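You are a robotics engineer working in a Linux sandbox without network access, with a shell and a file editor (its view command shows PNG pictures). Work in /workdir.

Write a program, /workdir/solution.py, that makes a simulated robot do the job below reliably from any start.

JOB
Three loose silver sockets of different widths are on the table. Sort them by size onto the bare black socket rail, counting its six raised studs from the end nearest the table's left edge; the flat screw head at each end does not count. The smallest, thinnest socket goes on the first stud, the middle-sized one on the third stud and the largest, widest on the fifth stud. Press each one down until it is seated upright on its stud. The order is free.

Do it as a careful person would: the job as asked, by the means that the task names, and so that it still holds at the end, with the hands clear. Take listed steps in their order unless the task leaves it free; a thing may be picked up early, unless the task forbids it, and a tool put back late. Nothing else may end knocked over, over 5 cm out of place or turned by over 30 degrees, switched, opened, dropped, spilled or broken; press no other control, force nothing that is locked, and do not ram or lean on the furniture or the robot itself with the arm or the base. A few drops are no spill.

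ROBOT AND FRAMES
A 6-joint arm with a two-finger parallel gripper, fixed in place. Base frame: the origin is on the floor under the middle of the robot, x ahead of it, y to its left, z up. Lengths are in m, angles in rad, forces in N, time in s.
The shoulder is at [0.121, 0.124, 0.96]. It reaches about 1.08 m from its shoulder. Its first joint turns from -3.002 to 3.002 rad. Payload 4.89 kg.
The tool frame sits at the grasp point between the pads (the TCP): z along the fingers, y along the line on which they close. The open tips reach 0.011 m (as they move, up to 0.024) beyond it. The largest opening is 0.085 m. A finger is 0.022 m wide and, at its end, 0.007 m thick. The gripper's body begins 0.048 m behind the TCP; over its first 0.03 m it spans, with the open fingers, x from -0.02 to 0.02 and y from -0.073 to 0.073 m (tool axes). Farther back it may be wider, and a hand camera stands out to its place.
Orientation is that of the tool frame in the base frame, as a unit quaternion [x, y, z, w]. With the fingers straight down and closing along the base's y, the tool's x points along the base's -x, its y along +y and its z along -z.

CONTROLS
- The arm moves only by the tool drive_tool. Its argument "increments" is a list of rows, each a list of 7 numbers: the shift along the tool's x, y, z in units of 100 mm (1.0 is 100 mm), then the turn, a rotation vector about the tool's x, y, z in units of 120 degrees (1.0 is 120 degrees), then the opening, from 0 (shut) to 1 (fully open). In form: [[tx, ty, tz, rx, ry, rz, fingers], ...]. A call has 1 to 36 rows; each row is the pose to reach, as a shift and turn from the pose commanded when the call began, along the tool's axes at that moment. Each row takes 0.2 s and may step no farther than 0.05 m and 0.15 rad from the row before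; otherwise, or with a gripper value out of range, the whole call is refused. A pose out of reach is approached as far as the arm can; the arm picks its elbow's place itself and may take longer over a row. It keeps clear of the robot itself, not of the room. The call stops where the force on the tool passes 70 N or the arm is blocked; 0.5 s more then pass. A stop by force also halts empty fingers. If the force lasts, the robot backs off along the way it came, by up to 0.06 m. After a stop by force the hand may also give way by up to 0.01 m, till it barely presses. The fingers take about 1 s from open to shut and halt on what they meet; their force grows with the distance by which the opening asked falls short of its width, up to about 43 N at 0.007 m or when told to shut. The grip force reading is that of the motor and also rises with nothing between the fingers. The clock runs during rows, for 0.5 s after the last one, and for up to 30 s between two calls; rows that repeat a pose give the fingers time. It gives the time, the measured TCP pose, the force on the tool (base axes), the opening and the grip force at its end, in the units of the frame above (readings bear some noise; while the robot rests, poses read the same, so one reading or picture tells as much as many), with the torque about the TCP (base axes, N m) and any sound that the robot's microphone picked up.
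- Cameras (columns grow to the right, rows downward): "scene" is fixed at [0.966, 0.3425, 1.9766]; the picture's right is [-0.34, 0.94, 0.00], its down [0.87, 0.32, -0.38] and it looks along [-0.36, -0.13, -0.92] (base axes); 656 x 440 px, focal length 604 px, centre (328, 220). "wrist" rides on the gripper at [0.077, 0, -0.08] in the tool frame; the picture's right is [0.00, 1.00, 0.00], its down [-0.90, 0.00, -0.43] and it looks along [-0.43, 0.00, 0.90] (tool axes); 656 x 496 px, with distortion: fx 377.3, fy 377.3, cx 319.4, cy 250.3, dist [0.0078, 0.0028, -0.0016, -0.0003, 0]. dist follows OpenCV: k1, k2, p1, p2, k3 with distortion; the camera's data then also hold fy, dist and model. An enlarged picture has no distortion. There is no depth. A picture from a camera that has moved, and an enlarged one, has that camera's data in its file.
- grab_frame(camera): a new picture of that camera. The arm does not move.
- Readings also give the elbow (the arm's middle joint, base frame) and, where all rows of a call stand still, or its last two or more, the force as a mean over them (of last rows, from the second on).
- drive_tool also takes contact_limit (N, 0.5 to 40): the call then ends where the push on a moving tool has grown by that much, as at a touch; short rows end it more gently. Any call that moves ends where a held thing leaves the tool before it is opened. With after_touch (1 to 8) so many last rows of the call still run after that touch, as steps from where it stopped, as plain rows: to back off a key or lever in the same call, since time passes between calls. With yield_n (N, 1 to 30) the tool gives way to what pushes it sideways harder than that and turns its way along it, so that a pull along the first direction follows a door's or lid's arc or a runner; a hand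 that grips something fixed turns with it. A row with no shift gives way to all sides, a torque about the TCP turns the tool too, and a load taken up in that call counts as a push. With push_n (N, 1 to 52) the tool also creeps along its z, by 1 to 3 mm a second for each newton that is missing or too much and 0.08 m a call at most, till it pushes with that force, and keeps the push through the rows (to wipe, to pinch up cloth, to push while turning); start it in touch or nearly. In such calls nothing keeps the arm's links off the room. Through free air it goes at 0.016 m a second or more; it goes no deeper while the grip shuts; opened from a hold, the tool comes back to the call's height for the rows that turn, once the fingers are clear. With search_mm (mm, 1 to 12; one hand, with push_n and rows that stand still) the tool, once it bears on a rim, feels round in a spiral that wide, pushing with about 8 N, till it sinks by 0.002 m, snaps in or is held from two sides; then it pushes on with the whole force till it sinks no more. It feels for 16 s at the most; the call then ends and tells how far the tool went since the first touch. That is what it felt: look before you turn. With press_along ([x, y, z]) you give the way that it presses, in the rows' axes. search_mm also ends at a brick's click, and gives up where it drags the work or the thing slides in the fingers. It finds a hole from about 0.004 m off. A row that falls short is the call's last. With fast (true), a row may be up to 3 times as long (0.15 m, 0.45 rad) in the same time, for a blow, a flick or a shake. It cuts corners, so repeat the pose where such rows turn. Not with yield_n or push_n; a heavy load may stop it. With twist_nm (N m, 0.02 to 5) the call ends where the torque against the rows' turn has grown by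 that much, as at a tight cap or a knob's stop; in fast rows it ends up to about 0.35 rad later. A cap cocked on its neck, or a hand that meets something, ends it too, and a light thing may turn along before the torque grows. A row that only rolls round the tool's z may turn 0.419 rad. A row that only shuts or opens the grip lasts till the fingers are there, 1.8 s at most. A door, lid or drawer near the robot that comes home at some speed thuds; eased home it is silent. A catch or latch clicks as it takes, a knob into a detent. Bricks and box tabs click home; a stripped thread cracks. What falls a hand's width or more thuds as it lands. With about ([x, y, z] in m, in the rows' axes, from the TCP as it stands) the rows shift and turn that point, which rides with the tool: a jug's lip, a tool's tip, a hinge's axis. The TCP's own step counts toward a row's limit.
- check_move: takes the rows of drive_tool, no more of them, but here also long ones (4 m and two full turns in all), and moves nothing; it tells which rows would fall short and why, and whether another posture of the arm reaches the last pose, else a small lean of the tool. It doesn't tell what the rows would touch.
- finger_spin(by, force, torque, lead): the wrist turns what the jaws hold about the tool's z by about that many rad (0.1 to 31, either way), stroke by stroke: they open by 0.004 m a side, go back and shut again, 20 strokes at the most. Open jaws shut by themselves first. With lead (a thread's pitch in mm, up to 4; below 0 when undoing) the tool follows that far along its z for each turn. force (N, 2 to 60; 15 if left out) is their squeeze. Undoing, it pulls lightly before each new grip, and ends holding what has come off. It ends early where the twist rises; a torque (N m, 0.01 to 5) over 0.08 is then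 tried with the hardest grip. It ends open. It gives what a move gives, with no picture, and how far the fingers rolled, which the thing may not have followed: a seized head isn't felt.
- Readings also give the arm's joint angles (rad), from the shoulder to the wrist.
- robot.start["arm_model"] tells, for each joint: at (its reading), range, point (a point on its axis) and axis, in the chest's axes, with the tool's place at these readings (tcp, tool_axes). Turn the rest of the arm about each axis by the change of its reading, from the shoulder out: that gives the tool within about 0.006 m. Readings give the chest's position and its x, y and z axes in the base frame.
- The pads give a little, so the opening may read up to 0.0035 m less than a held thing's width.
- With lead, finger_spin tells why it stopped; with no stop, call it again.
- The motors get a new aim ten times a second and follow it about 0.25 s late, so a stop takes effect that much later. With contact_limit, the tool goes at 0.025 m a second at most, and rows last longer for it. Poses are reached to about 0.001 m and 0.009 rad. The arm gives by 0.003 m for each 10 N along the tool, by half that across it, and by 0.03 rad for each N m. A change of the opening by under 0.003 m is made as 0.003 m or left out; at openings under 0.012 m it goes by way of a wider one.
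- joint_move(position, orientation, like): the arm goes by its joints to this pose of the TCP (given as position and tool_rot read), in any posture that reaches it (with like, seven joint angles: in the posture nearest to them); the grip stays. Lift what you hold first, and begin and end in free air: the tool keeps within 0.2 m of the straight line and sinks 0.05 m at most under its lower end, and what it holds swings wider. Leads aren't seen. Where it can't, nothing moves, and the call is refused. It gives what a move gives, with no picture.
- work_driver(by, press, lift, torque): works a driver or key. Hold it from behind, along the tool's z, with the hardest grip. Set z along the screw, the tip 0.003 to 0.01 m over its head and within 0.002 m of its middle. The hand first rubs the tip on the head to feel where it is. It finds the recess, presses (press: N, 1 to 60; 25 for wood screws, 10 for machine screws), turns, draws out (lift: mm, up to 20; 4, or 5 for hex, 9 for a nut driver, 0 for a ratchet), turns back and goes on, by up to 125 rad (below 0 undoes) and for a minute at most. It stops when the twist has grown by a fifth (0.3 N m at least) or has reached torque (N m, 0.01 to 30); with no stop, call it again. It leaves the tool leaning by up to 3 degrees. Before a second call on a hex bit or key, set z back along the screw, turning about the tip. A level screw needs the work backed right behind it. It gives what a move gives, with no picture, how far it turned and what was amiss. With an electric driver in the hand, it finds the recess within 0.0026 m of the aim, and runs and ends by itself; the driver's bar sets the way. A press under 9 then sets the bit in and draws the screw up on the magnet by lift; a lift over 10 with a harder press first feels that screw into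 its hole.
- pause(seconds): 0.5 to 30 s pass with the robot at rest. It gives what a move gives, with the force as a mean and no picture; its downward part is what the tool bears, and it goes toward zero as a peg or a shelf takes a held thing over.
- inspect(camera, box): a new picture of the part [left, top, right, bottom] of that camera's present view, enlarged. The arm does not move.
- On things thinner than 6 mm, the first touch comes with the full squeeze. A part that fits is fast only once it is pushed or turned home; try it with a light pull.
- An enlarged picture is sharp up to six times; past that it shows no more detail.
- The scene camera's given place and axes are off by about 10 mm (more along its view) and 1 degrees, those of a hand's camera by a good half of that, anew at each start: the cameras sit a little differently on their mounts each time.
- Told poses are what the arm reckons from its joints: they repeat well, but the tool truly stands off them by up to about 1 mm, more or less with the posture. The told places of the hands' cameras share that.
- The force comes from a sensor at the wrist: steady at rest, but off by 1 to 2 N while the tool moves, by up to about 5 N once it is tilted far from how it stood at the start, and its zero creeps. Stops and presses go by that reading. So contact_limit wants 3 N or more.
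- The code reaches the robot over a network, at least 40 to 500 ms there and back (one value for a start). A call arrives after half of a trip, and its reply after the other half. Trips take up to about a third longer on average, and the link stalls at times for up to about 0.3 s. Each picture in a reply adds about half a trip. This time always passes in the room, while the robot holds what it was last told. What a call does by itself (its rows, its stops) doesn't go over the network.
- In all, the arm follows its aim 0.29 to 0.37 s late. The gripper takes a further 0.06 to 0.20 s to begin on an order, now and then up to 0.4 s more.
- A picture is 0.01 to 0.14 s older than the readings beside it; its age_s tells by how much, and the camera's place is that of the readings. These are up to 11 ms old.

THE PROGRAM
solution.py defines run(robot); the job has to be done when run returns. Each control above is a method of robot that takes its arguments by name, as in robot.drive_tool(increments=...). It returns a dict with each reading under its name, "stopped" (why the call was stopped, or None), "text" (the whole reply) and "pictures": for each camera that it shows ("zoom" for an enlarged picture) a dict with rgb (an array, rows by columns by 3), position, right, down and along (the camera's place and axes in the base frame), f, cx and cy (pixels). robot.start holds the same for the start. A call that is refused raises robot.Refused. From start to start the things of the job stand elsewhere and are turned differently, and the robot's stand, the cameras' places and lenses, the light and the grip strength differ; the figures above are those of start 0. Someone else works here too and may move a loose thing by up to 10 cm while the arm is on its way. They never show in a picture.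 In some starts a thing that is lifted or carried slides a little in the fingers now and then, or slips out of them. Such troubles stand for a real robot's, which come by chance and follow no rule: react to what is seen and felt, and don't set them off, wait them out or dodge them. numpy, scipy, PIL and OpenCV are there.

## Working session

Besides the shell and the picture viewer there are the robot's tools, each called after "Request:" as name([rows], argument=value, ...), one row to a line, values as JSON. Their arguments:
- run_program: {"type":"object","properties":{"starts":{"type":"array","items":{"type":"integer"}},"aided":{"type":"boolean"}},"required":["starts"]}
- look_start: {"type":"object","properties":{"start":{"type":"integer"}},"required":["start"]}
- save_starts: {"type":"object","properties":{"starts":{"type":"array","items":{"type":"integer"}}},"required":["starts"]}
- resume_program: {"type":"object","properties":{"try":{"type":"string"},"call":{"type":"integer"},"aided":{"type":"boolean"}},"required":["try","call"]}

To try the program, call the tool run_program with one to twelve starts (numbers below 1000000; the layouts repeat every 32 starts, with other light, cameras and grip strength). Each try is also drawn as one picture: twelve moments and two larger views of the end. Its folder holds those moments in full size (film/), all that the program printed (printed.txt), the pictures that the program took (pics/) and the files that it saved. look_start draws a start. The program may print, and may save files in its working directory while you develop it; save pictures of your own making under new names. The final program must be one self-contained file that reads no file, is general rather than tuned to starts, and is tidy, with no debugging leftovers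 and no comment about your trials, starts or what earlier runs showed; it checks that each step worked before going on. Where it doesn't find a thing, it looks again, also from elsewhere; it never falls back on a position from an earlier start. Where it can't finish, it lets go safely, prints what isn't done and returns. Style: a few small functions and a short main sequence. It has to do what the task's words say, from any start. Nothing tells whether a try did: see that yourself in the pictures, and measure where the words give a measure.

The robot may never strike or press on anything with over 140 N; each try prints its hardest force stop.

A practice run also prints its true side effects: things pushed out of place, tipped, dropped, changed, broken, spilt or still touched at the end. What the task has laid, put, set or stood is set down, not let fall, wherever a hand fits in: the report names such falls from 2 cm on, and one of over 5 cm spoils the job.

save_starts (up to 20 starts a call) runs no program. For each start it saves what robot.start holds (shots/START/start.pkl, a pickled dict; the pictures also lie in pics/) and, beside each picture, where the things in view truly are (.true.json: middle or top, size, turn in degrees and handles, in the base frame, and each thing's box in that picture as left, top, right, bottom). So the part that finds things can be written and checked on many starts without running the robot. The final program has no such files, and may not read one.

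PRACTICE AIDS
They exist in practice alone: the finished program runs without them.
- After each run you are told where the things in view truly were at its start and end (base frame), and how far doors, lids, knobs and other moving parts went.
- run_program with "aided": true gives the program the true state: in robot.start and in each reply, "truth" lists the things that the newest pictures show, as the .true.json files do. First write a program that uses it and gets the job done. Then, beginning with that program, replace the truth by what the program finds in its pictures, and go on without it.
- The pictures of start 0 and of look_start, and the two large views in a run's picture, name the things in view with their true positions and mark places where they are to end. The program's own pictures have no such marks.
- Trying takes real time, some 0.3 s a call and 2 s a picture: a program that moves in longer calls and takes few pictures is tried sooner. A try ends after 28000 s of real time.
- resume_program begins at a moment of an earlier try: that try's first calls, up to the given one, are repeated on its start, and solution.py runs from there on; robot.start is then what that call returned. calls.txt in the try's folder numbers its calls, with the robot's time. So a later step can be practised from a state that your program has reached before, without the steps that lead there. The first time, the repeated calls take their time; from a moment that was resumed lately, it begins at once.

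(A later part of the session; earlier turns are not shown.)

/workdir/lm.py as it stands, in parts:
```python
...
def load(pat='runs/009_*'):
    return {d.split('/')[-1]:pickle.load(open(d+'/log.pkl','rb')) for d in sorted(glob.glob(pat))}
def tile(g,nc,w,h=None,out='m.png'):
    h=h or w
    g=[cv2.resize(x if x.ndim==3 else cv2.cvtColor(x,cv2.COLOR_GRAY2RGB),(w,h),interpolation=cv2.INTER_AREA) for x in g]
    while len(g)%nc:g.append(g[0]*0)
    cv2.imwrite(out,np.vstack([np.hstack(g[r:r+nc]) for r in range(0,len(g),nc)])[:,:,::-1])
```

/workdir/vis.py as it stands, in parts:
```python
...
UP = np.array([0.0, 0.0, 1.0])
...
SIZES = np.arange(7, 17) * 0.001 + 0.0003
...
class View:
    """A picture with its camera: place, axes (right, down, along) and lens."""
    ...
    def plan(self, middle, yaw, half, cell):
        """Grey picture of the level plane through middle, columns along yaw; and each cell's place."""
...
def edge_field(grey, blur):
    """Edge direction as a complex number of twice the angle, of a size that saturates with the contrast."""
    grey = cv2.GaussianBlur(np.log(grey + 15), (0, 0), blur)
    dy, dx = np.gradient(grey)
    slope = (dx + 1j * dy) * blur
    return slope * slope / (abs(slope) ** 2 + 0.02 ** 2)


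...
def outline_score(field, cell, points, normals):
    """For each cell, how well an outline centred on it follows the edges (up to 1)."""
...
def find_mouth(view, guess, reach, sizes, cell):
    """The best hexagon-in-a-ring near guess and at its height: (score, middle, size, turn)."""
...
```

```bash
cd /workdir && ls && cat lib.py && cat collect.py
```

```text
cal.pkl
collect.py
lib.py
lm.py
m.png
mont.py
ov.py
ov0.png
ov1.png
ov2.png
ov3.png
pics
runs
shots
solution.py
start0
t_cal.py
t_dim.py
t_find.py
t_find2.py
t_held.py
t_rail.py
vis.py
import numpy as np, cv2, pickle
from scipy.spatial.transform import Rotation as Rot
UP=np.array([0,0,1.])
def down(yaw,lean=0):
    return (Rot.from_euler('z',yaw)*Rot.from_euler('y',np.pi-lean)).as_matrix()
def unit(a): return np.array([np.cos(a),np.sin(a),0])
class Arm:
    def __init__(s,robot):
        s.r=robot; s.last=robot.start; s.w=s.last['width']; s.log=[]
        c=robot.start['pictures']['wrist']
        s.cR=s.R.T@np.array([c['right'],c['down'],c['along']]).T; s.cp=s.R.T@(c['position']-s.p); s.c=c
    @property
    def p(s): return np.array(s.last['position'])
    @property
    def R(s): return Rot.from_quat(s.last['tool_rot']).as_matrix()
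    def move(s,p=None,R=None,w=None,step=0.045,hold=0,**kw):
        p=s.p if p is None else np.array(p,float); R=s.R if R is None else R
        if w is not None: s.w=w
        d=s.R.T@(p-s.p); rv=Rot.from_matrix(s.R.T@R).as_rotvec()
        n=int(max(1,np.ceil(np.linalg.norm(d)/step),np.ceil(np.linalg.norm(rv)/0.14)))
        rows=[[*(d*k/n/0.1),*(rv*k/n/np.radians(120)),min(1,s.w/0.085)] for k in range(1,n+1)]
        rows+=[rows[-1]]*hold
        s.last=s.r.drive_tool(increments=[[float(x) for x in r] for r in rows],**kw)
        return s.last
    def exact(s,p,R):
        for i in range(4):
            s.move(p,R,hold=1)
            if np.linalg.norm(s.p-p)<0.0004: break
        return i
    def look(s,tag,P=None,half=55,**info):
        if P is None: box=[0,0,656,496]
        else:
            q=s.cR.T@(s.R.T@(P-s.p)-s.cp); u=s.c['cx']+s.c['f']*q[0]/q[2]; v=s.c['cy']+s.c['f']*q[1]/q[2]
            box=[int(max(0,u-half)),int(max(0,v-half)),int(min(656,u+half)),int(min(496,v+half))]
        r=s.r.inspect(camera='wrist',box=box)
        s.log.append(dict(tag=tag,pic=r['pictures']['zoom'],truth=r.get('truth'),p=s.p,R=s.R,box=box,**info))
        return r
def short(r):
    return ' '.join(str(r.get(k,'')) for k in ('time_s','position','wrist_force','width','heard','stopped'))[:200]
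import numpy as np, cv2, pickle
from scipy.spatial.transform import Rotation as Rot
UP=np.array([0,0,1.])
def down(yaw,lean=0):
    return (Rot.from_euler('z',yaw)*Rot.from_euler('y',np.pi-lean)).as_matrix()
def unit(a): return np.array([np.cos(a),np.sin(a),0])
class Arm:
    def __init__(s,robot):
        s.r=robot; s.last=robot.start; s.w=s.last['width']; s.log=[]
        c=robot.start['pictures']['wrist']
        s.cR=s.R.T@np.array([c['right'],c['down'],c['along']]).T; s.cp=s.R.T@(c['position']-s.p); s.c=c
    @property
    def p(s): return np.array(s.last['position'])
    @property
    def R(s): return Rot.from_quat(s.last['tool_rot']).as_matrix()
    def move(s,p=None,R=None,w=None,step=0.045,hold=0,**kw):
        p=s.p if p is None else np.array(p,float); R=s.R if R is None else R
        if w is not None: s.w=w
        d=s.R.T@(p-s.p); rv=Rot.from_matrix(s.R.T@R).as_rotvec()
        n=int(max(1,np.ceil(np.linalg.norm(d)/step),np.ceil(np.linalg.norm(rv)/0.14)))
        rows=[[*(d*k/n/0.1),*(rv*k/n/np.radians(120)),min(1,s.w/0.085)] for k in range(1,n+1)]
        rows+=[rows[-1]]*hold
        s.last=s.r.drive_tool(increments=[[float(x) for x in r] for r in rows],**kw)
        return s.last
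    def exact(s,p,R):
        for i in range(4):
            s.move(p,R,hold=1)
            if np.linalg.norm(s.p-p)<0.0004: break
        return i
    def look(s,tag,P=None,half=55,**info):
        if P is None: box=[0,0,656,496]
        else:
            q=s.cR.T@(s.R.T@(P-s.p)-s.cp); u=s.c['cx']+s.c['f']*q[0]/q[2]; v=s.c['cy']+s.c['f']*q[1]/q[2]
            box=[int(max(0,u-half)),int(max(0,v-half)),int(min(656,u+half)),int(min(496,v+half))]
        r=s.r.inspect(camera='wrist',box=box)
        s.log.append(dict(tag=tag,pic=r['pictures']['zoom'],truth=r.get('truth'),p=s.p,R=s.R,box=box,**info))
        return r
def short(r):
    return ' '.join(str(r.get(k,'')) for k in ('time_s','position','wrist_force','width','heard','stopped'))[:200]
def run(robot):
    th=robot.start['truth']
    socks=[t for t in th if t['name']=='socket']; studs=[t for t in th if t['name']=='socket stud']
    a=Arm(robot)
    s0=np.array(studs[0]['centre']);u=np.array(studs[2]['centre'])-s0; u/=np.linalg.norm(u); yaw=np.arctan2(u[1],u[0])+np.pi/2
    v=unit(yaw); R=down(yaw); mid=s0+0.0825*u; mid[2]=0.7365
    def tr(k,r):
        x=[x for x in r['truth'] if x['name']=='socket' and x['size'][0]==socks[k]['size'][0]]
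        print('   T',[(y['centre'],y['yaw'],y['tilt'],y['foot_top_z']) for y in x], 'tcp',a.p)
        return x[0] if x else None
    q=s0-0.04*u-0.25*v; q[2]=0.98
    a.move(q,R,hold=1); r=a.look('survey')
    for k,t in enumerate(socks): a.look('far',np.array(t['centre'])+0.012*UP,k=k)
    for dy,lean,dist in [(0,0,0.27),(0.8,0,0.21),(-0.8,0,0.21),(0,0.35,0.2),(0,0,0.16)]:
        Rk=down(yaw+dy,lean)
        cam=mid-dist*(Rk@a.cR[:,2])
        a.move(cam-Rk@a.cp,Rk,hold=1); a.look('calib')
    for k,(t,st) in enumerate(zip(socks,studs)):
        t=tr(k,r) or t
        c=np.array(t['centre']); s=np.array(st['centre']); top=c+0.0125*UP
        ty=yaw if (c-s0)@v<-0.1 else yaw-np.pi/2
        q=top+0.077*unit(ty)+0.06*UP
        a.move(q,down(ty),w=0.04,hold=1); r=a.look('top',top,k=k); t=tr(k,r) or t
        c=np.array(t['centre']);top=c+0.0125*UP
        gy=yaw+(np.radians(t['yaw'])-yaw+np.pi/4)%(np.pi/2)-np.pi/4
        a.move([c[0],c[1],0.785],down(gy),hold=1); r=a.look('hover',top,k=k); t=tr(k,r) or t
        c=np.array(t['centre'])
        a.exact([c[0],c[1],0.775],down(gy))
        r=a.move([c[0],c[1],0.7545],down(gy),step=0.005,contact_limit=6)
        r=a.move(w=0,hold=2); print(k,'grip',short(r))
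        tr(k,a.look('grip',a.p-0.018*UP,75,k=k))
        r=a.move([c[0],c[1],0.786],step=0.015); print(k,'lift',short(r))
        tr(k,a.look('lift',a.p-0.018*UP,75,k=k))
        r=a.move([s[0],s[1],0.786],R,step=0.025); print(k,'carry',short(r))
        n=a.exact([s[0],s[1],0.776],R)
        r=a.look('over',a.p-0.018*UP,75,k=k); tr(k,r)
        if a.last['width']<0.008:
            a.move(a.p+0.06*UP,w=0.085); r=a.look('lost'); tr(k,r); continue
        r=a.move(a.p-[0,0,0.013],step=0.002,contact_limit=5); print(k,'touch',n,short(r))
        r=a.move(w=0.032,hold=2)
        a.move([s[0],s[1],0.79],R)
        tr(k,a.look('placed',s+0.02*UP,k=k))
        a.move(w=0,hold=1)
        a.exact([s[0],s[1],0.784],R)
        r=a.move(a.p-[0,0,0.012],step=0.002,contact_limit=5); print(k,'top',short(r))
        for f in (15,25,35,45):
            r=a.move(hold=6,push_n=f); print('  press',f,short(r))
            if 'heard' in r or r['stopped']: break
        r=a.move(a.p+0.045*UP,step=0.01,w=0); print('  up',short(r))
        a.move([s[0],s[1],0.805],R,w=0.04)
        r=a.look('seated',s+0.02*UP,k=k);tr(k,r)
    pickle.dump(a.log,open('log.pkl','wb'))
    for i in range(30): print(' '*60)
```

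```bash
cd /workdir && cat vis.py && cat lm.py && cat t_cal.py t_find.py t_held.py
```

```text
import cv2
import numpy as np
from scipy.optimize import least_squares
from scipy.spatial.transform import Rotation

UP = np.array([0.0, 0.0, 1.0])
TABLE_Z = 0.720
STUD_Z = TABLE_Z + 0.015
LENGTH = 0.025
FOOT_RADIUS = 0.00675
SIZES = np.arange(7, 17) * 0.001 + 0.0003
PITCH = 0.033


def heading(yaw):
    return np.array([np.cos(yaw), np.sin(yaw), 0.0])


class View:
    """A picture with its camera: place, axes (right, down, along) and lens."""

    def __init__(self, picture, mount=np.zeros(6)):
        told = np.array([picture["right"], picture["down"], picture["along"]]).T
        self.place = picture["position"] + told @ mount[:3]
        self.axes = told @ Rotation.from_rotvec(mount[3:]).as_matrix()
        self.f, self.centre = picture["f"], np.array([picture["cx"], picture["cy"]])
        self.rgb = picture["rgb"]

    def pixel(self, points):
        seen = (points - self.place) @ self.axes
        return self.centre + self.f * seen[..., :2] / np.maximum(seen[..., 2:], 1e-6)

    def point(self, pixel, z):
        ray = self.axes @ np.append((pixel - self.centre) / self.f, 1.0)
        return self.place + ray * (z - self.place[2]) / ray[2]

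    def plan(self, middle, yaw, half, cell):
        """Grey picture of the level plane through middle, columns along yaw; and each cell's place."""
        a, b = (np.arange(-round(h / cell), round(h / cell) + 1) * cell for h in half)
        places = middle + a[None, :, None] * heading(yaw) + b[:, None, None] * heading(yaw + np.pi / 2)
        pixels = self.pixel(places).astype(np.float32)
        grey = self.rgb.mean(axis=2, dtype=np.float32)
        inside = cv2.remap(np.ones_like(grey), pixels, None, cv2.INTER_LINEAR) > 0.99
        return cv2.remap(grey, pixels, None, cv2.INTER_LINEAR, borderMode=cv2.BORDER_REPLICATE), places, inside


def peaks(score, size, least):
    """Row and column of each local maximum above least, the strongest first."""
    found = np.argwhere((score >= cv2.dilate(score, np.ones((size, size), np.uint8))) & (score > least))
    return found[np.argsort(-score[tuple(found.T)])]


def find_stud_row(view, middle, half):
    """The six stud tops, as an evenly spaced row of light spots on a dark bar; None if there is none."""
    cell = 0.001
    grey, places, inside = view.plan(middle, 0.0, (half, half), cell)
    grey = np.log(cv2.GaussianBlur(grey, (0, 0), 1.0) + 15)
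    ground = cv2.morphologyEx(grey, cv2.MORPH_OPEN, cv2.getStructuringElement(cv2.MORPH_ELLIPSE, (13, 13)))
    spot = cv2.GaussianBlur(grey - ground, (0, 0), 2.0) * inside
    near = cv2.dilate(spot, np.ones((3, 3), np.uint8))
    spots = peaks(spot, 11, 0.15)[:600]
    best, row = 0.0, None
    for first in spots:
        for last in spots[abs(np.linalg.norm(spots - first, axis=1) * cell / (5 * PITCH) - 1) < 0.07]:
            line = np.linspace(first, last, 11)
            side = (last - first)[::-1] * [1, -1] * 0.022 / (5 * PITCH)
            at = lambda image, cells: image[tuple(np.clip(np.rint(cells).astype(int), 0, len(image) - 1).T)]
            gaps = at(grey, line[1::2]).max()
            beside = min(np.median(at(grey, line + side)), np.median(at(grey, line - side)))
            score = min(at(near, line[::2]).min(), beside - gaps)
            if score > best:
                best, row = score, np.linspace(places[tuple(first)], places[tuple(last)], 6)
    return best, row


def stud_top(view, guess, yaw, reach):
    """The middle of the light square within reach of guess; None if its four sides don't show."""
    cell, side = 0.000125, 46
    grey, places, inside = view.plan(guess, yaw, (reach + 0.004,) * 2, cell)
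    grey = np.log(cv2.GaussianBlur(grey, (0, 0), 3.0) + 15)
    steps = []
    for axis, band in ((0, (side - 11, 1)), (1, (1, side - 11))):
        rise = cv2.blur(np.tanh(np.gradient(grey, axis=axis) * 10), band)
        steps += [np.roll(rise, side // 2, axis), -np.roll(rise, -side // 2, axis)]
    score = np.sqrt(np.maximum(steps, 0)).mean(axis=0) * inside
    score[np.linalg.norm(places - guess, axis=2) > reach] = 0
    peak = np.unravel_index(score.argmax(), score.shape)
    return (places[peak], np.min(steps, axis=0)[peak])


def stud_row(rail):
    return rail[:3] + np.outer(np.arange(6) * PITCH, heading(rail[3]))


def solve_mount(sightings, rail, mount, zs=0.002):
    """Fits the rail's pose and the hand camera's error on its mount to the studs seen so far."""
    def misfit(x):
        errors = [x[4:7] / 0.005, x[7:] / 0.012, [(x[2] - STUD_Z) / zs]]
        for picture, k, pixel in sightings:
            view, stud = View(picture, x[4:]), stud_row(x)[k]
            errors.append((view.pixel(stud) - pixel) * np.linalg.norm(stud - view.place) / view.f / 0.0003)
        return np.concatenate(errors)
    fit = least_squares(misfit, np.r_[rail, mount], loss="soft_l1", x_scale=0.001)
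    return fit.x[:4], fit.x[4:], fit.fun[7:] * 0.0003


def edge_field(grey, blur):
    """Edge direction as a complex number of twice the angle, of a size that saturates with the contrast."""
    grey = cv2.GaussianBlur(np.log(grey + 15), (0, 0), blur)
    dy, dx = np.gradient(grey)
    slope = (dx + 1j * dy) * blur
    return slope * slope / (abs(slope) ** 2 + 0.02 ** 2)


def hexagon(flats, turn):
    """Points on a hexagon's sides and the sides' normals, as complex numbers."""
    normals = np.repeat(np.exp(1j * (turn + np.arange(6) * np.pi / 3)), 10)
    return flats / 2 * normals * (1 + 0.5j * np.tile(np.linspace(-1, 1, 10), 6)), normals


def circle(radius, count=60):
    normals = np.exp(2j * np.pi * np.arange(count) / count)
    return radius * normals, normals


def outline_score(field, cell, points, normals):
    """For each cell, how well an outline centred on it follows the edges (up to 1)."""
    cells = np.rint(np.c_[points.imag, points.real] / cell).astype(int)
    half = abs(cells).max()
    kernel = np.zeros((2 * half + 1,) * 2, np.complex64)
    np.add.at(kernel, tuple(cells.T + half), normals ** 2 / len(points))
    return sum(cv2.filter2D(np.ascontiguousarray(part(field), np.float32), -1, part(kernel).copy(),
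                            borderType=cv2.BORDER_CONSTANT) for part in (np.real, np.imag))


def rim_radius(flats):
    return flats / np.sqrt(3) + 0.00095


def dark_spots(view, middle, half):
    """Places where something socket-sized is darker than the table round it, the darkest first."""
    grey, places, inside = view.plan(middle, 0.0, (half, half), 0.001)
    grey = np.log(cv2.GaussianBlur(grey, (0, 0), 1.0) + 15)
    table = cv2.morphologyEx(grey, cv2.MORPH_CLOSE, cv2.getStructuringElement(cv2.MORPH_ELLIPSE, (35, 35)))
    score = cv2.GaussianBlur(table - grey, (0, 0), 3.5) * inside
    p=peaks(score, 25, 0.1)
    return places[tuple(p.T)], score[tuple(p.T)]


def find_mouth(view, guess, reach, sizes, cell):
    """The best hexagon-in-a-ring near guess and at its height: (score, middle, size, turn)."""
    grey, places, inside = view.plan(guess, 0.0, (reach + 0.012,) * 2, cell)
    field = edge_field(grey, 1.0) * inside
    within = np.linalg.norm(places - guess, axis=2) <= reach
    best = (0.0, None, None, None)
    for flats in sizes:
        ring = outline_score(field, cell, *circle(rim_radius(flats)))
        turns = np.radians(np.arange(0, 60, 5))
        sides = np.array([outline_score(field, cell, *hexagon(flats, turn)) for turn in turns])
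        score = (2 * sides - np.roll(sides, 6, axis=0) + ring) / 3 * within
        peak = np.unravel_index(score.argmax(), score.shape)
        if score[peak] > best[0]:
            best = (score[peak], places[peak[1:]], flats, turns[peak[0]])
    return best


def sharp_field(grey, blur):
    grey = cv2.GaussianBlur(np.log(grey + 15), (0, 0), blur)
    dy, dx = np.gradient(grey)
    slope = (dx + 1j * dy) * blur
    size = 2 * round(1.5 * blur) + 1
    strongest = cv2.dilate(np.abs(slope).astype(np.float32), np.ones((size, size), np.uint8))
    return slope * slope / (strongest ** 2 + 0.02 ** 2)


def edge_match(view, field, points, tangents):
    """How well the picture's edges follow each of these points along its tangent."""
    pixels = view.pixel(points)
    way = (view.pixel(points + 1e-4 * tangents) - pixels) @ [1, 1j]
    real, imag = (cv2.remap(part(field).astype(np.float32), pixels.astype(np.float32), None, cv2.INTER_LINEAR)
                  for part in (np.real, np.imag))
    return -np.real((real - 1j * imag) * (way / abs(way)) ** 2)


def climb(score, start, spread, rounds=30):
    """A local maximum of score, which takes a batch of trials."""
    random = np.random.default_rng(0)
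    for k in range(rounds):
        trials = start + np.vstack([0 * spread, random.normal(size=(200, len(start))) * spread * 0.9 ** k])
        values = score(trials)
        start = trials[values.argmax()]
    return start, values.max()


def fit_held(view, axes, guess, flats):
    """A held socket's pose from its mouth and the near edge of its foot: (score, foot, axes)."""
    _, top, _, turn = find_mouth(view, guess, 0.012, [flats * 0.95, flats], 0.0002)
    flat = lambda c: np.c_[c.real, c.imag, np.zeros(len(c))]
    outlines = [hexagon(flats, turn), circle(rim_radius(flats))]
    near = np.exp(1j * (np.arctan2(axes[1, 0], axes[0, 0]) + np.linspace(-0.9, 0.9, 30)))
    points = np.vstack([flat(p) for p, _ in outlines] + [flat(near * FOOT_RADIUS) - LENGTH * UP])
    tangents = flat(1j * np.concatenate([n for _, n in outlines] + [near]))
    ray = (top - view.place) / np.linalg.norm(top - view.place)
    shifts = np.array([axes[:, 1], np.cross(axes[:, 1], ray), ray])

    def pose(x):
        tilt = Rotation.from_rotvec(x[:, 3:4] * axes[:, 1] + x[:, 4:5] * axes[:, 0]) * Rotation.from_rotvec(x[:, 5:] * UP)
        return top + x[:, :3] @ shifts, tilt.as_matrix()

    def scorer(blur):
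        field = sharp_field(view.rgb.mean(axis=2, dtype=np.float32), blur)
        def score(x):
            place, turned = pose(x)
            turned = turned.transpose(0, 2, 1)
            return edge_match(view, field, place[:, None] + points @ turned, tangents @ turned).mean(axis=1)
        return score

    coarse, fine = scorer(2.5), scorer(1.2)
    grid = np.array([[0, 0, depth, tilt, 0, 0] for depth in np.arange(-4, 13) * 0.001 for tilt in np.arange(-0.6, 0.6, 0.03)])
    spread = np.array([0.0002, 0.0002, 0.001, 0.03, 0.015, 0.04])
    fits = [climb(fine, climb(coarse, x, spread, 15)[0], spread / 2) for x in grid[np.argsort(-coarse(grid))[:4]]]
    x, score = max(fits, key=lambda fit: fit[1])
    place, turned = (a[0] for a in pose(x[None]))
    return score, place - LENGTH * turned[:, 2], turned @ Rotation.from_rotvec(turn * UP).as_matrix(), x
import pickle,glob,cv2,numpy as np,sys
def load(pat='runs/009_*'):
    return {d.split('/')[-1]:pickle.load(open(d+'/log.pkl','rb')) for d in sorted(glob.glob(pat))}
def tile(g,nc,w,h=None,out='m.png'):
    h=h or w
    g=[cv2.resize(x if x.ndim==3 else cv2.cvtColor(x,cv2.COLOR_GRAY2RGB),(w,h),interpolation=cv2.INTER_AREA) for x in g]
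    while len(g)%nc:g.append(g[0]*0)
    cv2.imwrite(out,np.vstack([np.hstack(g[r:r+nc]) for r in range(0,len(g),nc)])[:,:,::-1])
from vis import *
from lm import *
np.set_printoptions(suppress=True,linewidth=200)
out={}
for n,l in load().items():
    t=[x for x in l[0]['truth'] if x['name']=='socket stud']
    a,b=np.array(t[0]['centre']),np.array(t[2]['centre']); mid=a+(b-a)*2.5/4; mid[2]=STUD_Z
    pics=[e['pic'] for e in l if e['tag']=='calib']; pics.pop(3)
    for zs in (0.0005,0.01):
        sc,row=find_stud_row(View(pics[0]),mid,0.16)
        if (row[5]-row[0])@(b-a)<0: row=row[::-1]
        d=row[5]-row[0]; rail=np.r_[row.mean(0)-2.5*PITCH*d/np.linalg.norm(d),np.arctan2(d[1],d[0])]; mount=np.zeros(6); S=[]; q=[]
        for p in pics:
            v=View(p,mount)
            for k,g in enumerate(stud_row(rail)):
                P,s=stud_top(v,g,rail[3],0.011); q.append(s)
                S.append((p,k,v.pixel(P)))
            rail,mount,res=solve_mount(S,rail,mount,zs)
        print(n,zs,np.round((rail[:3]-a)*1e3,2),np.round(np.degrees(rail[3]),2),np.round(mount[:3]*1e3,1),np.round(np.degrees(mount[3:]),2),'res',np.round([np.median(abs(res))*1e3,abs(res).max()*1e3],2),'q',np.round(np.sort(q)[:3],2))
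        if zs<0.001: out[n]=(rail,mount)
pickle.dump(out,open('cal.pkl','wb'))
from vis import *
from lm import *
import time
np.set_printoptions(suppress=True,linewidth=220,precision=2)
cal=pickle.load(open('cal.pkl','rb'))
for n,l in load().items():
    rail,mount=cal[n]; u,vv=heading(rail[3]),heading(rail[3]+np.pi/2)
    T=[np.array([*x['centre'][:2],0.745]) for x in l[0]['truth'] if x['name']=='socket']
    v=View(l[0]['pic'],mount); m=rail[:3]-0.15*vv; m[2]=0.745
    P,s=dark_spots(v,m,0.4)
    keep=(P-rail[:3])@vv<-0.025; P,s=P[keep],s[keep]
    print(n,[(round(float(x),2),[k for k in range(3) if np.linalg.norm(p-T[k])<0.03 ] or tuple(np.round([(p-rail[:3])@u,(p-rail[:3])@vv],2).tolist())) for p,x in zip(P,s)])
    for e in l:
        if e['tag']=='far':
            t0=time.time();r=find_mouth(View(e['pic'],mount),T[e['k']],0.03,SIZES,0.00025); print('   %.2f'%r[0],(r[1]-T[e['k']])[:2]*1e3,round(r[2]*1e3,1),end='')
    print(' t',round(time.time()-t0,1),end=' nuts etc: ')
    for e in l:
        if e['tag']=='calib':
            for x in e['truth']:
                if x['name'] in('nut',):
                    v=View(e['pic'],mount); px=v.pixel(np.array(x['centre']))
                    if 15<px[0]<640 and 15<px[1]<300: print('%.2f'%find_mouth(v,v.point(px,0.745),0.015,SIZES,0.00025)[0],end=' ')
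    print()
from vis import *
from lm import *
import time
np.set_printoptions(suppress=True,linewidth=220,precision=1)
cal=pickle.load(open('cal.pkl','rb'))
for n,l in load().items():
    rail,mount=cal[n]
    for k in range(3):
      for e in l:
        if e['tag'] in('grip','lift','over') and e['k']==k:
            v=View(e['pic'],mount); t0=time.time()
            s,foot,A,x=fit_held(v,e['R'],e['p']-0.0095*UP,[.0083,.0123,.0143][k])
            loc=e['R'].T@(foot-e['p']); ax=e['R'].T@A
            print('%.2f'%s,loc*1e3,np.degrees([ax[0,2],ax[1,2]]),'%.0f'%((np.degrees(np.arctan2(ax[1,0],ax[0,0]))+15)%30-15),end=' | ')
      print(round(time.time()-t0,1))
```

```bash
cd /workdir && ls runs && ls runs/009_start0 && cat runs/009_start0/printed.txt | head -80 && nproc && free -g && python3 -c "
import pickle
s=pickle.load(open('shots/0/start.pkl','rb'))
print(s.keys()); print(s['text'][:1500]); print({k:(v if k!='rgb' else v.shape) for k,v in s['pictures']['wrist'].items()})
"
```

```text
002_start1
004_start4
005_start4
006_start4
007_start0
007_start4
008_start0
008_start1
008_start2
008_start3
009_start0
009_start1
009_start10
009_start2
009_start3
009_start5
calls.txt
film
film.png
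log.pkl
pics
printed.txt
solution.py
   T [([0.41, 0.359, 0.732], 159.0, 0, [0.72, 0.745])] tcp [0.7655 0.3933 0.8008]
   T [([0.41, 0.359, 0.732], 159.0, 0, [0.72, 0.745])] tcp [0.4652 0.4132 0.8057]
   T [([0.41, 0.359, 0.732], 159.0, 0, [0.72, 0.745])] tcp [0.4099 0.3583 0.7849]
0 grip 26.6 [0.4096, 0.3586, 0.7545] [0.2, 0.0, 0.1] 0.0125  None
   T [([0.41, 0.359, 0.733], 159.0, 0, [0.72, 0.745])] tcp [0.4096 0.3586 0.7545]
0 lift 28.0 [0.4102, 0.3588, 0.7865] [0.0, -0.5, 0.0] 0.0125  None
   T [([0.41, 0.36, 0.765], 159.0, 0, [0.752, 0.777])] tcp [0.4102 0.3588 0.7865]
0 carry 31.4 [0.7029, 0.4458, 0.7855] [-0.6, -0.2, 0.0] 0.0125  None
   T [([0.703, 0.447, 0.754], 134.0, 1, [0.741, 0.767])] tcp [0.7029 0.4459 0.776 ]
0 touch 3 38.3 [0.7029, 0.445, 0.7654] [0.1, -0.8, 1.5] 0.0125  stopped in row 7: the force on the tool changed by as much as was asked; the commanded pose now lies on the row's line, as far along as the tool g
   T [([0.703, 0.446, 0.743], 135.0, 0, [0.73, 0.755])] tcp [0.7034 0.4464 0.7903]
0 top 47.0 [0.7027, 0.4458, 0.7792] [-0.3, -0.1, 1.2] 0.0  stopped in row 7: the force on the tool changed by as much as was asked; the commanded pose now lies on the row's line, as far along as the tool go
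  press 15 49.2 [0.7031, 0.4459, 0.7788] [-1.9, -0.4, 15.7] 0.0  None
  press 25 51.3 [0.7033, 0.4462, 0.7776] [-7.1, -1.1, 25.7] 0.0 snap None
  up 53.0 [0.7027, 0.4454, 0.8095] [-0.3, 0.2, 0.2] 0.0  None
   T [([0.703, 0.446, 0.742], 135.0, 0, [0.729, 0.754])] tcp [0.7028 0.4466 0.8055]
   T [([0.394, 0.459, 0.732], -93.0, 0, [0.72, 0.745])] tcp [0.7028 0.4466 0.8055]
   T [([0.394, 0.459, 0.732], -93.0, 0, [0.72, 0.745])] tcp [0.4479 0.5118 0.8041]
   T [([0.394, 0.459, 0.732], -93.0, 0, [0.72, 0.745])] tcp [0.3947 0.4588 0.7843]
1 grip 65.6 [0.3936, 0.4591, 0.7543] [-0.7, -0.5, 0.2] 0.0172  None
   T [([0.393, 0.459, 0.733], -93.0, 0, [0.72, 0.745])] tcp [0.3936 0.4591 0.7543]
1 lift 67.0 [0.394, 0.4592, 0.7856] [0.2, -0.1, -0.1] 0.0172  None
   T [([0.394, 0.459, 0.764], -93.0, 0, [0.752, 0.777])] tcp [0.394  0.4592 0.7856]
1 carry 70.9 [0.7493, 0.3996, 0.7853] [-1.2, -0.2, -0.4] 0.0172  None
   T [([0.749, 0.4, 0.755], -135.0, 0, [0.742, 0.768])] tcp [0.7493 0.3995 0.7767]
1 touch 3 77.6 [0.7495, 0.3989, 0.7646] [0.9, -0.9, 2.0] 0.0172  None
   T [([0.749, 0.399, 0.743], -138.0, 0, [0.73, 0.755])] tcp [0.7492 0.3992 0.79  ]
1 top 88.3 [0.7494, 0.3988, 0.7791] [-0.9, -0.3, 1.0] 0.0  stopped in row 5: the force on the tool changed by as much as was asked; the commanded pose now lies on the row's line, as far along as the tool go
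  press 15 90.5 [0.7498, 0.3992, 0.7786] [-2.2, -1.7, 15.1] 0.0  None
  press 25 92.6 [0.7497, 0.3987, 0.7777] [-4.7, -4.3, 24.3] 0.0 snap None
  up 94.3 [0.7493, 0.3994, 0.8097] [-0.8, -0.9, 0.2] 0.0  None
   T [([0.749, 0.399, 0.742], -138.0, 0, [0.729, 0.754])] tcp [0.7486 0.3981 0.8047]
   T [([0.616, 0.406, 0.732], 178.0, 0, [0.72, 0.745])] tcp [0.7486 0.3981 0.8047]
   T [([0.616, 0.406, 0.732], 178.0, 0, [0.72, 0.745])] tcp [0.6706 0.3512 0.8049]
   T [([0.616, 0.406, 0.732], 178.0, 0, [0.72, 0.745])] tcp [0.616  0.4064 0.7844]
2 grip 108.0 [0.6158, 0.4057, 0.7544] [-0.7, -0.1, 0.4] 0.0191  None
   T [([0.615, 0.406, 0.733], 178.0, 1, [0.72, 0.745])] tcp [0.6158 0.4057 0.7544]
2 lift 109.5 [0.6157, 0.4057, 0.786] [0.2, -0.6, 0.3] 0.0191  None
   T [([0.616, 0.406, 0.764], 178.0, 1, [0.752, 0.777])] tcp [0.6157 0.4057 0.786 ]
2 carry 111.9 [0.7959, 0.3525, 0.7858] [0.0, 0.1, -0.5] 0.0191  None
   T [([0.795, 0.353, 0.755], 135.0, 1, [0.742, 0.768])] tcp [0.7952 0.3521 0.7766]
2 touch 3 118.7 [0.7955, 0.3515, 0.7649] [2.4, 0.6, 3.2] 0.0191  None
   T [([0.796, 0.353, 0.743], 134.0, 0, [0.73, 0.755])] tcp [0.7961 0.3519 0.7904]
2 top 129.3 [0.7965, 0.352, 0.7792] [-0.4, 0.4, 1.4] 0.0  stopped in row 6: the force on the tool changed by as much as was asked; the commanded pose now lies on the row's line, as far along as the tool got
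  press 15 131.5 [0.7969, 0.352, 0.7789] [-1.1, 0.3, 14.7] 0.0  None
  press 25 133.6 [0.7974, 0.352, 0.7785] [-4.5, -0.8, 24.3] 0.0  None
  press 35 135.7 [0.7972, 0.3521, 0.7775] [-7.1, -4.3, 36.3] 0.0 snap None
  up 137.5 [0.7962, 0.3519, 0.8041] [-0.6, 0.1, 0.6] 0.0  None
   T [([0.796, 0.352, 0.742], 134.0, 0, [0.729, 0.754])] tcp [0.7962 0.3522 0.8052]
                                                            
                                                            
                                                            
                                                            
                                                            
                                                            
                                                            
                                                            
                                                            
                                                            
                                                            
                                                            
                                                            
                                                            
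                                                            
                                                            
                                                            
                                                            
                                                            
                                                            
                                                            
                                                            
                                                            
                                                            
                                                            
                                                            
                                                            
                                                            
                                                            
                                                            
2
               total        used        free      shared  buff/cache   available
Mem:               3           0           3           0           0           3
Swap:              0           0           0
dict_keys(['stopped', 'text', 'time_s', 'position', 'tool_rot', 'wrist_force', 'moment', 'width', 'finger_force', 'joint angles', 'elbow', 'chest position', 'chest axes', 'pictures', 'arm_model'])
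time_s: 0.0
position: [0.6072, -0.1226, 1.0093]
tool_rot: [-0.002, 1.0, 0.001, -0.001]
wrist_force: [0.0, 0.0, 0.0]
moment: [0.0, 0.0, 0.0]
width: 0.085
finger_force: 0.1
joint angles: [-0.463, 0.175, 0.0, 1.724, 1.899, 1.569, -0.466]
elbow: [0.1289, -0.0271, 1.378]
chest position: [-0.0002, -0.0001, 0.96]
chest axes: [[1.0, 0.0004, 0.0], [-0.0004, 1.0, 0.0], [0.0, 0.0, 1.0]]
{'position': array([ 0.5307, -0.1241,  1.0888]), 'right': array([-0.0046,  1.    ,  0.0036]), 'down': array([0.903 , 0.0026, 0.4296]), 'along': array([ 0.4296,  0.0053, -0.903 ]), 'f': 377.3, 'cx': 319.4, 'cy': 250.3, 'fy': 377.3, 'dist': array([ 0.0078,  0.0028, -0.0016, -0.0003,  0.    ]), 'model': 'radial', 'age_s': 0.028, 'rgb': (496, 656, 3)}
```

```bash
cd /workdir && python3 -c "
from lm import *
L=load()
l=L['009_start2']
tile([e['pic']['rgb'] for e in l if e['tag'] in ('top','hover','lift','over','placed','seated')],6,328,251)
print([e['tag'] for e in l])
"
```

```text
['survey', 'far', 'far', 'far', 'calib', 'calib', 'calib', 'calib', 'calib', 'top', 'hover', 'grip', 'lift', 'over', 'placed', 'seated', 'top', 'hover', 'grip', 'lift', 'over', 'placed', 'seated', 'top', 'hover', 'grip', 'lift', 'over', 'placed', 'seated']
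```

View /workdir/m.png

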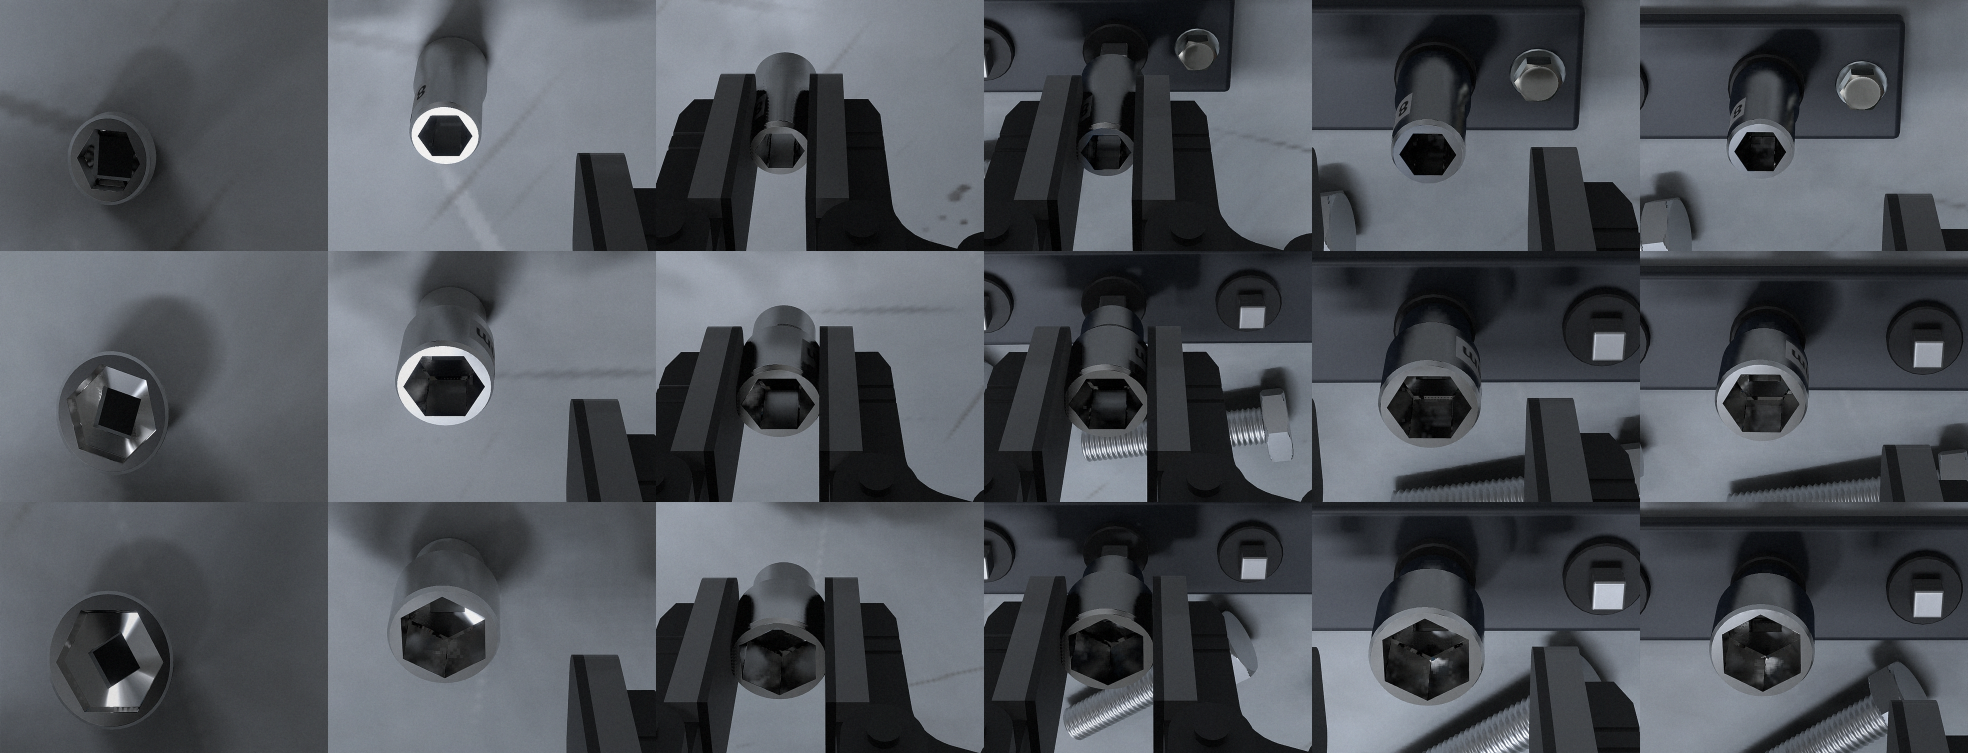

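```bash
cd /workdir && cat > t_sq.py <<'EOF'
from vis import *
from lm import *
np.set_printoptions(suppress=True,linewidth=220,precision=2)
cal=pickle.load(open('cal.pkl','rb'))
def polygon(flats,turn,count):
    normals=np.repeat(np.exp(1j*(turn+np.arange(count)*2*np.pi/count)),10)
    return flats/2*normals*(1+0.85j*np.tan(np.pi/count)*np.tile(np.linspace(-1,1,10),count)),normals
g=[]
for n,l in load().items():
    rail,mount=cal[n]
    for e in l:
        if e['tag']=='top':
            k=e['k']; T=[x for x in e['truth'] if x['name']=='socket']; T=min(T,key=lambda x:np.linalg.norm(np.array(x['centre'])-e['p']+[0,0,0])*0+abs(x['size'][0]-sorted(y['size'][0] for y in l[0]['truth'] if y['name']=='socket')[k]))
            v=View(e['pic'],mount); top=np.array([*T['centre'][:2],0.745])
            s,m,fl,turn=find_mouth(v,top,0.006,SIZES,0.000125)
            out=[]
            for d in (0.010,0.012,0.014,0.016,0.018):
                grey,places,inside=v.plan(m-d*UP,0,(0.006,0.006),0.0001)
                field=edge_field(grey,1.2)
                near=np.linalg.norm(places-(m-d*UP),axis=2)<0.0005
                sc=[(outline_score(field,0.0001,*polygon(0.0066,turn+j*np.pi/3,4))*near).max() for j in range(3)]
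                out.append(sc)
                if d==0.014: g.append(np.clip(grey*255/np.percentile(grey,97),0,255).astype(np.uint8))
            out=np.array(out)
            err=[(np.degrees(turn)+60*j-T['yaw']+45)%90-45 for j in range(3)]
            j=np.argmin(np.abs(err))
            print(n,k,'%.2f %.1f'%(s,fl*1e3),'err %.0f'%err[j],'true',out[:,j],'false',np.delete(out,j,1).max(1))
tile(g,6,300)
EOF
python3 t_sq.py
```

```text
009_start0 0 0.73 8.3 err 1 true [0.46 0.49 0.53 0.6  0.61] false [0.2  0.19 0.21 0.26 0.24]
009_start0 1 0.80 12.3 err -2 true [0.56 0.63 0.72 0.74 0.73] false [0.14 0.14 0.15 0.15 0.16]
009_start0 2 0.75 14.3 err 2 true [0.68 0.72 0.76 0.78 0.79] false [0.06 0.08 0.08 0.07 0.07]
009_start1 0 0.81 8.3 err 2 true [0.51 0.54 0.61 0.68 0.73] false [0.21 0.21 0.25 0.22 0.25]
009_start1 1 0.65 12.3 err 0 true [0.62 0.76 0.87 0.92 0.95] false [0.09 0.09 0.1  0.12 0.12]
009_start1 2 0.81 14.3 err -1 true [0.74 0.83 0.87 0.9  0.91] false [0.13 0.12 0.11 0.11 0.08]
009_start10 0 0.82 8.3 err -2 true [0.43 0.48 0.56 0.61 0.65] false [0.22 0.28 0.27 0.32 0.36]
009_start10 1 0.67 12.3 err 1 true [0.81 0.87 0.92 0.95 0.96] false [0.13 0.12 0.15 0.13 0.13]
009_start10 2 0.71 14.3 err 1 true [0.56 0.66 0.71 0.78 0.81] false [0.05 0.05 0.05 0.06 0.09]
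009_start2 0 0.83 8.3 err 0 true [0.38 0.4  0.47 0.51 0.55] false [0.26 0.32 0.35 0.38 0.36]
009_start2 1 0.75 12.3 err 3 true [0.57 0.65 0.73 0.76 0.8 ] false [0.08 0.14 0.07 0.11 0.11]
009_start2 2 0.84 14.3 err 0 true [0.63 0.73 0.84 0.88 0.92] false [0.19 0.18 0.16 0.17 0.14]
009_start3 0 0.78 8.3 err -3 true [0.35 0.34 0.38 0.39 0.4 ] false [0.18 0.21 0.22 0.23 0.23]
009_start3 1 0.80 12.3 err -1 true [0.76 0.83 0.88 0.88 0.89] false [0.11 0.15 0.17 0.14 0.1 ]
009_start3 2 0.85 14.3 err 2 true [0.65 0.73 0.79 0.85 0.88] false [0.11 0.08 0.1  0.12 0.11]
009_start5 0 0.72 8.3 err 2 true [0.39 0.48 0.58 0.64 0.66] false [0.24 0.25 0.29 0.28 0.29]
009_start5 1 0.73 12.3 err -1 true [0.58 0.73 0.85 0.91 0.94] false [0.2  0.2  0.25 0.29 0.27]
009_start5 2 0.72 14.3 err -1 true [0.63 0.75 0.82 0.87 0.91] false [0.16 0.22 0.2  0.16 0.19]
```

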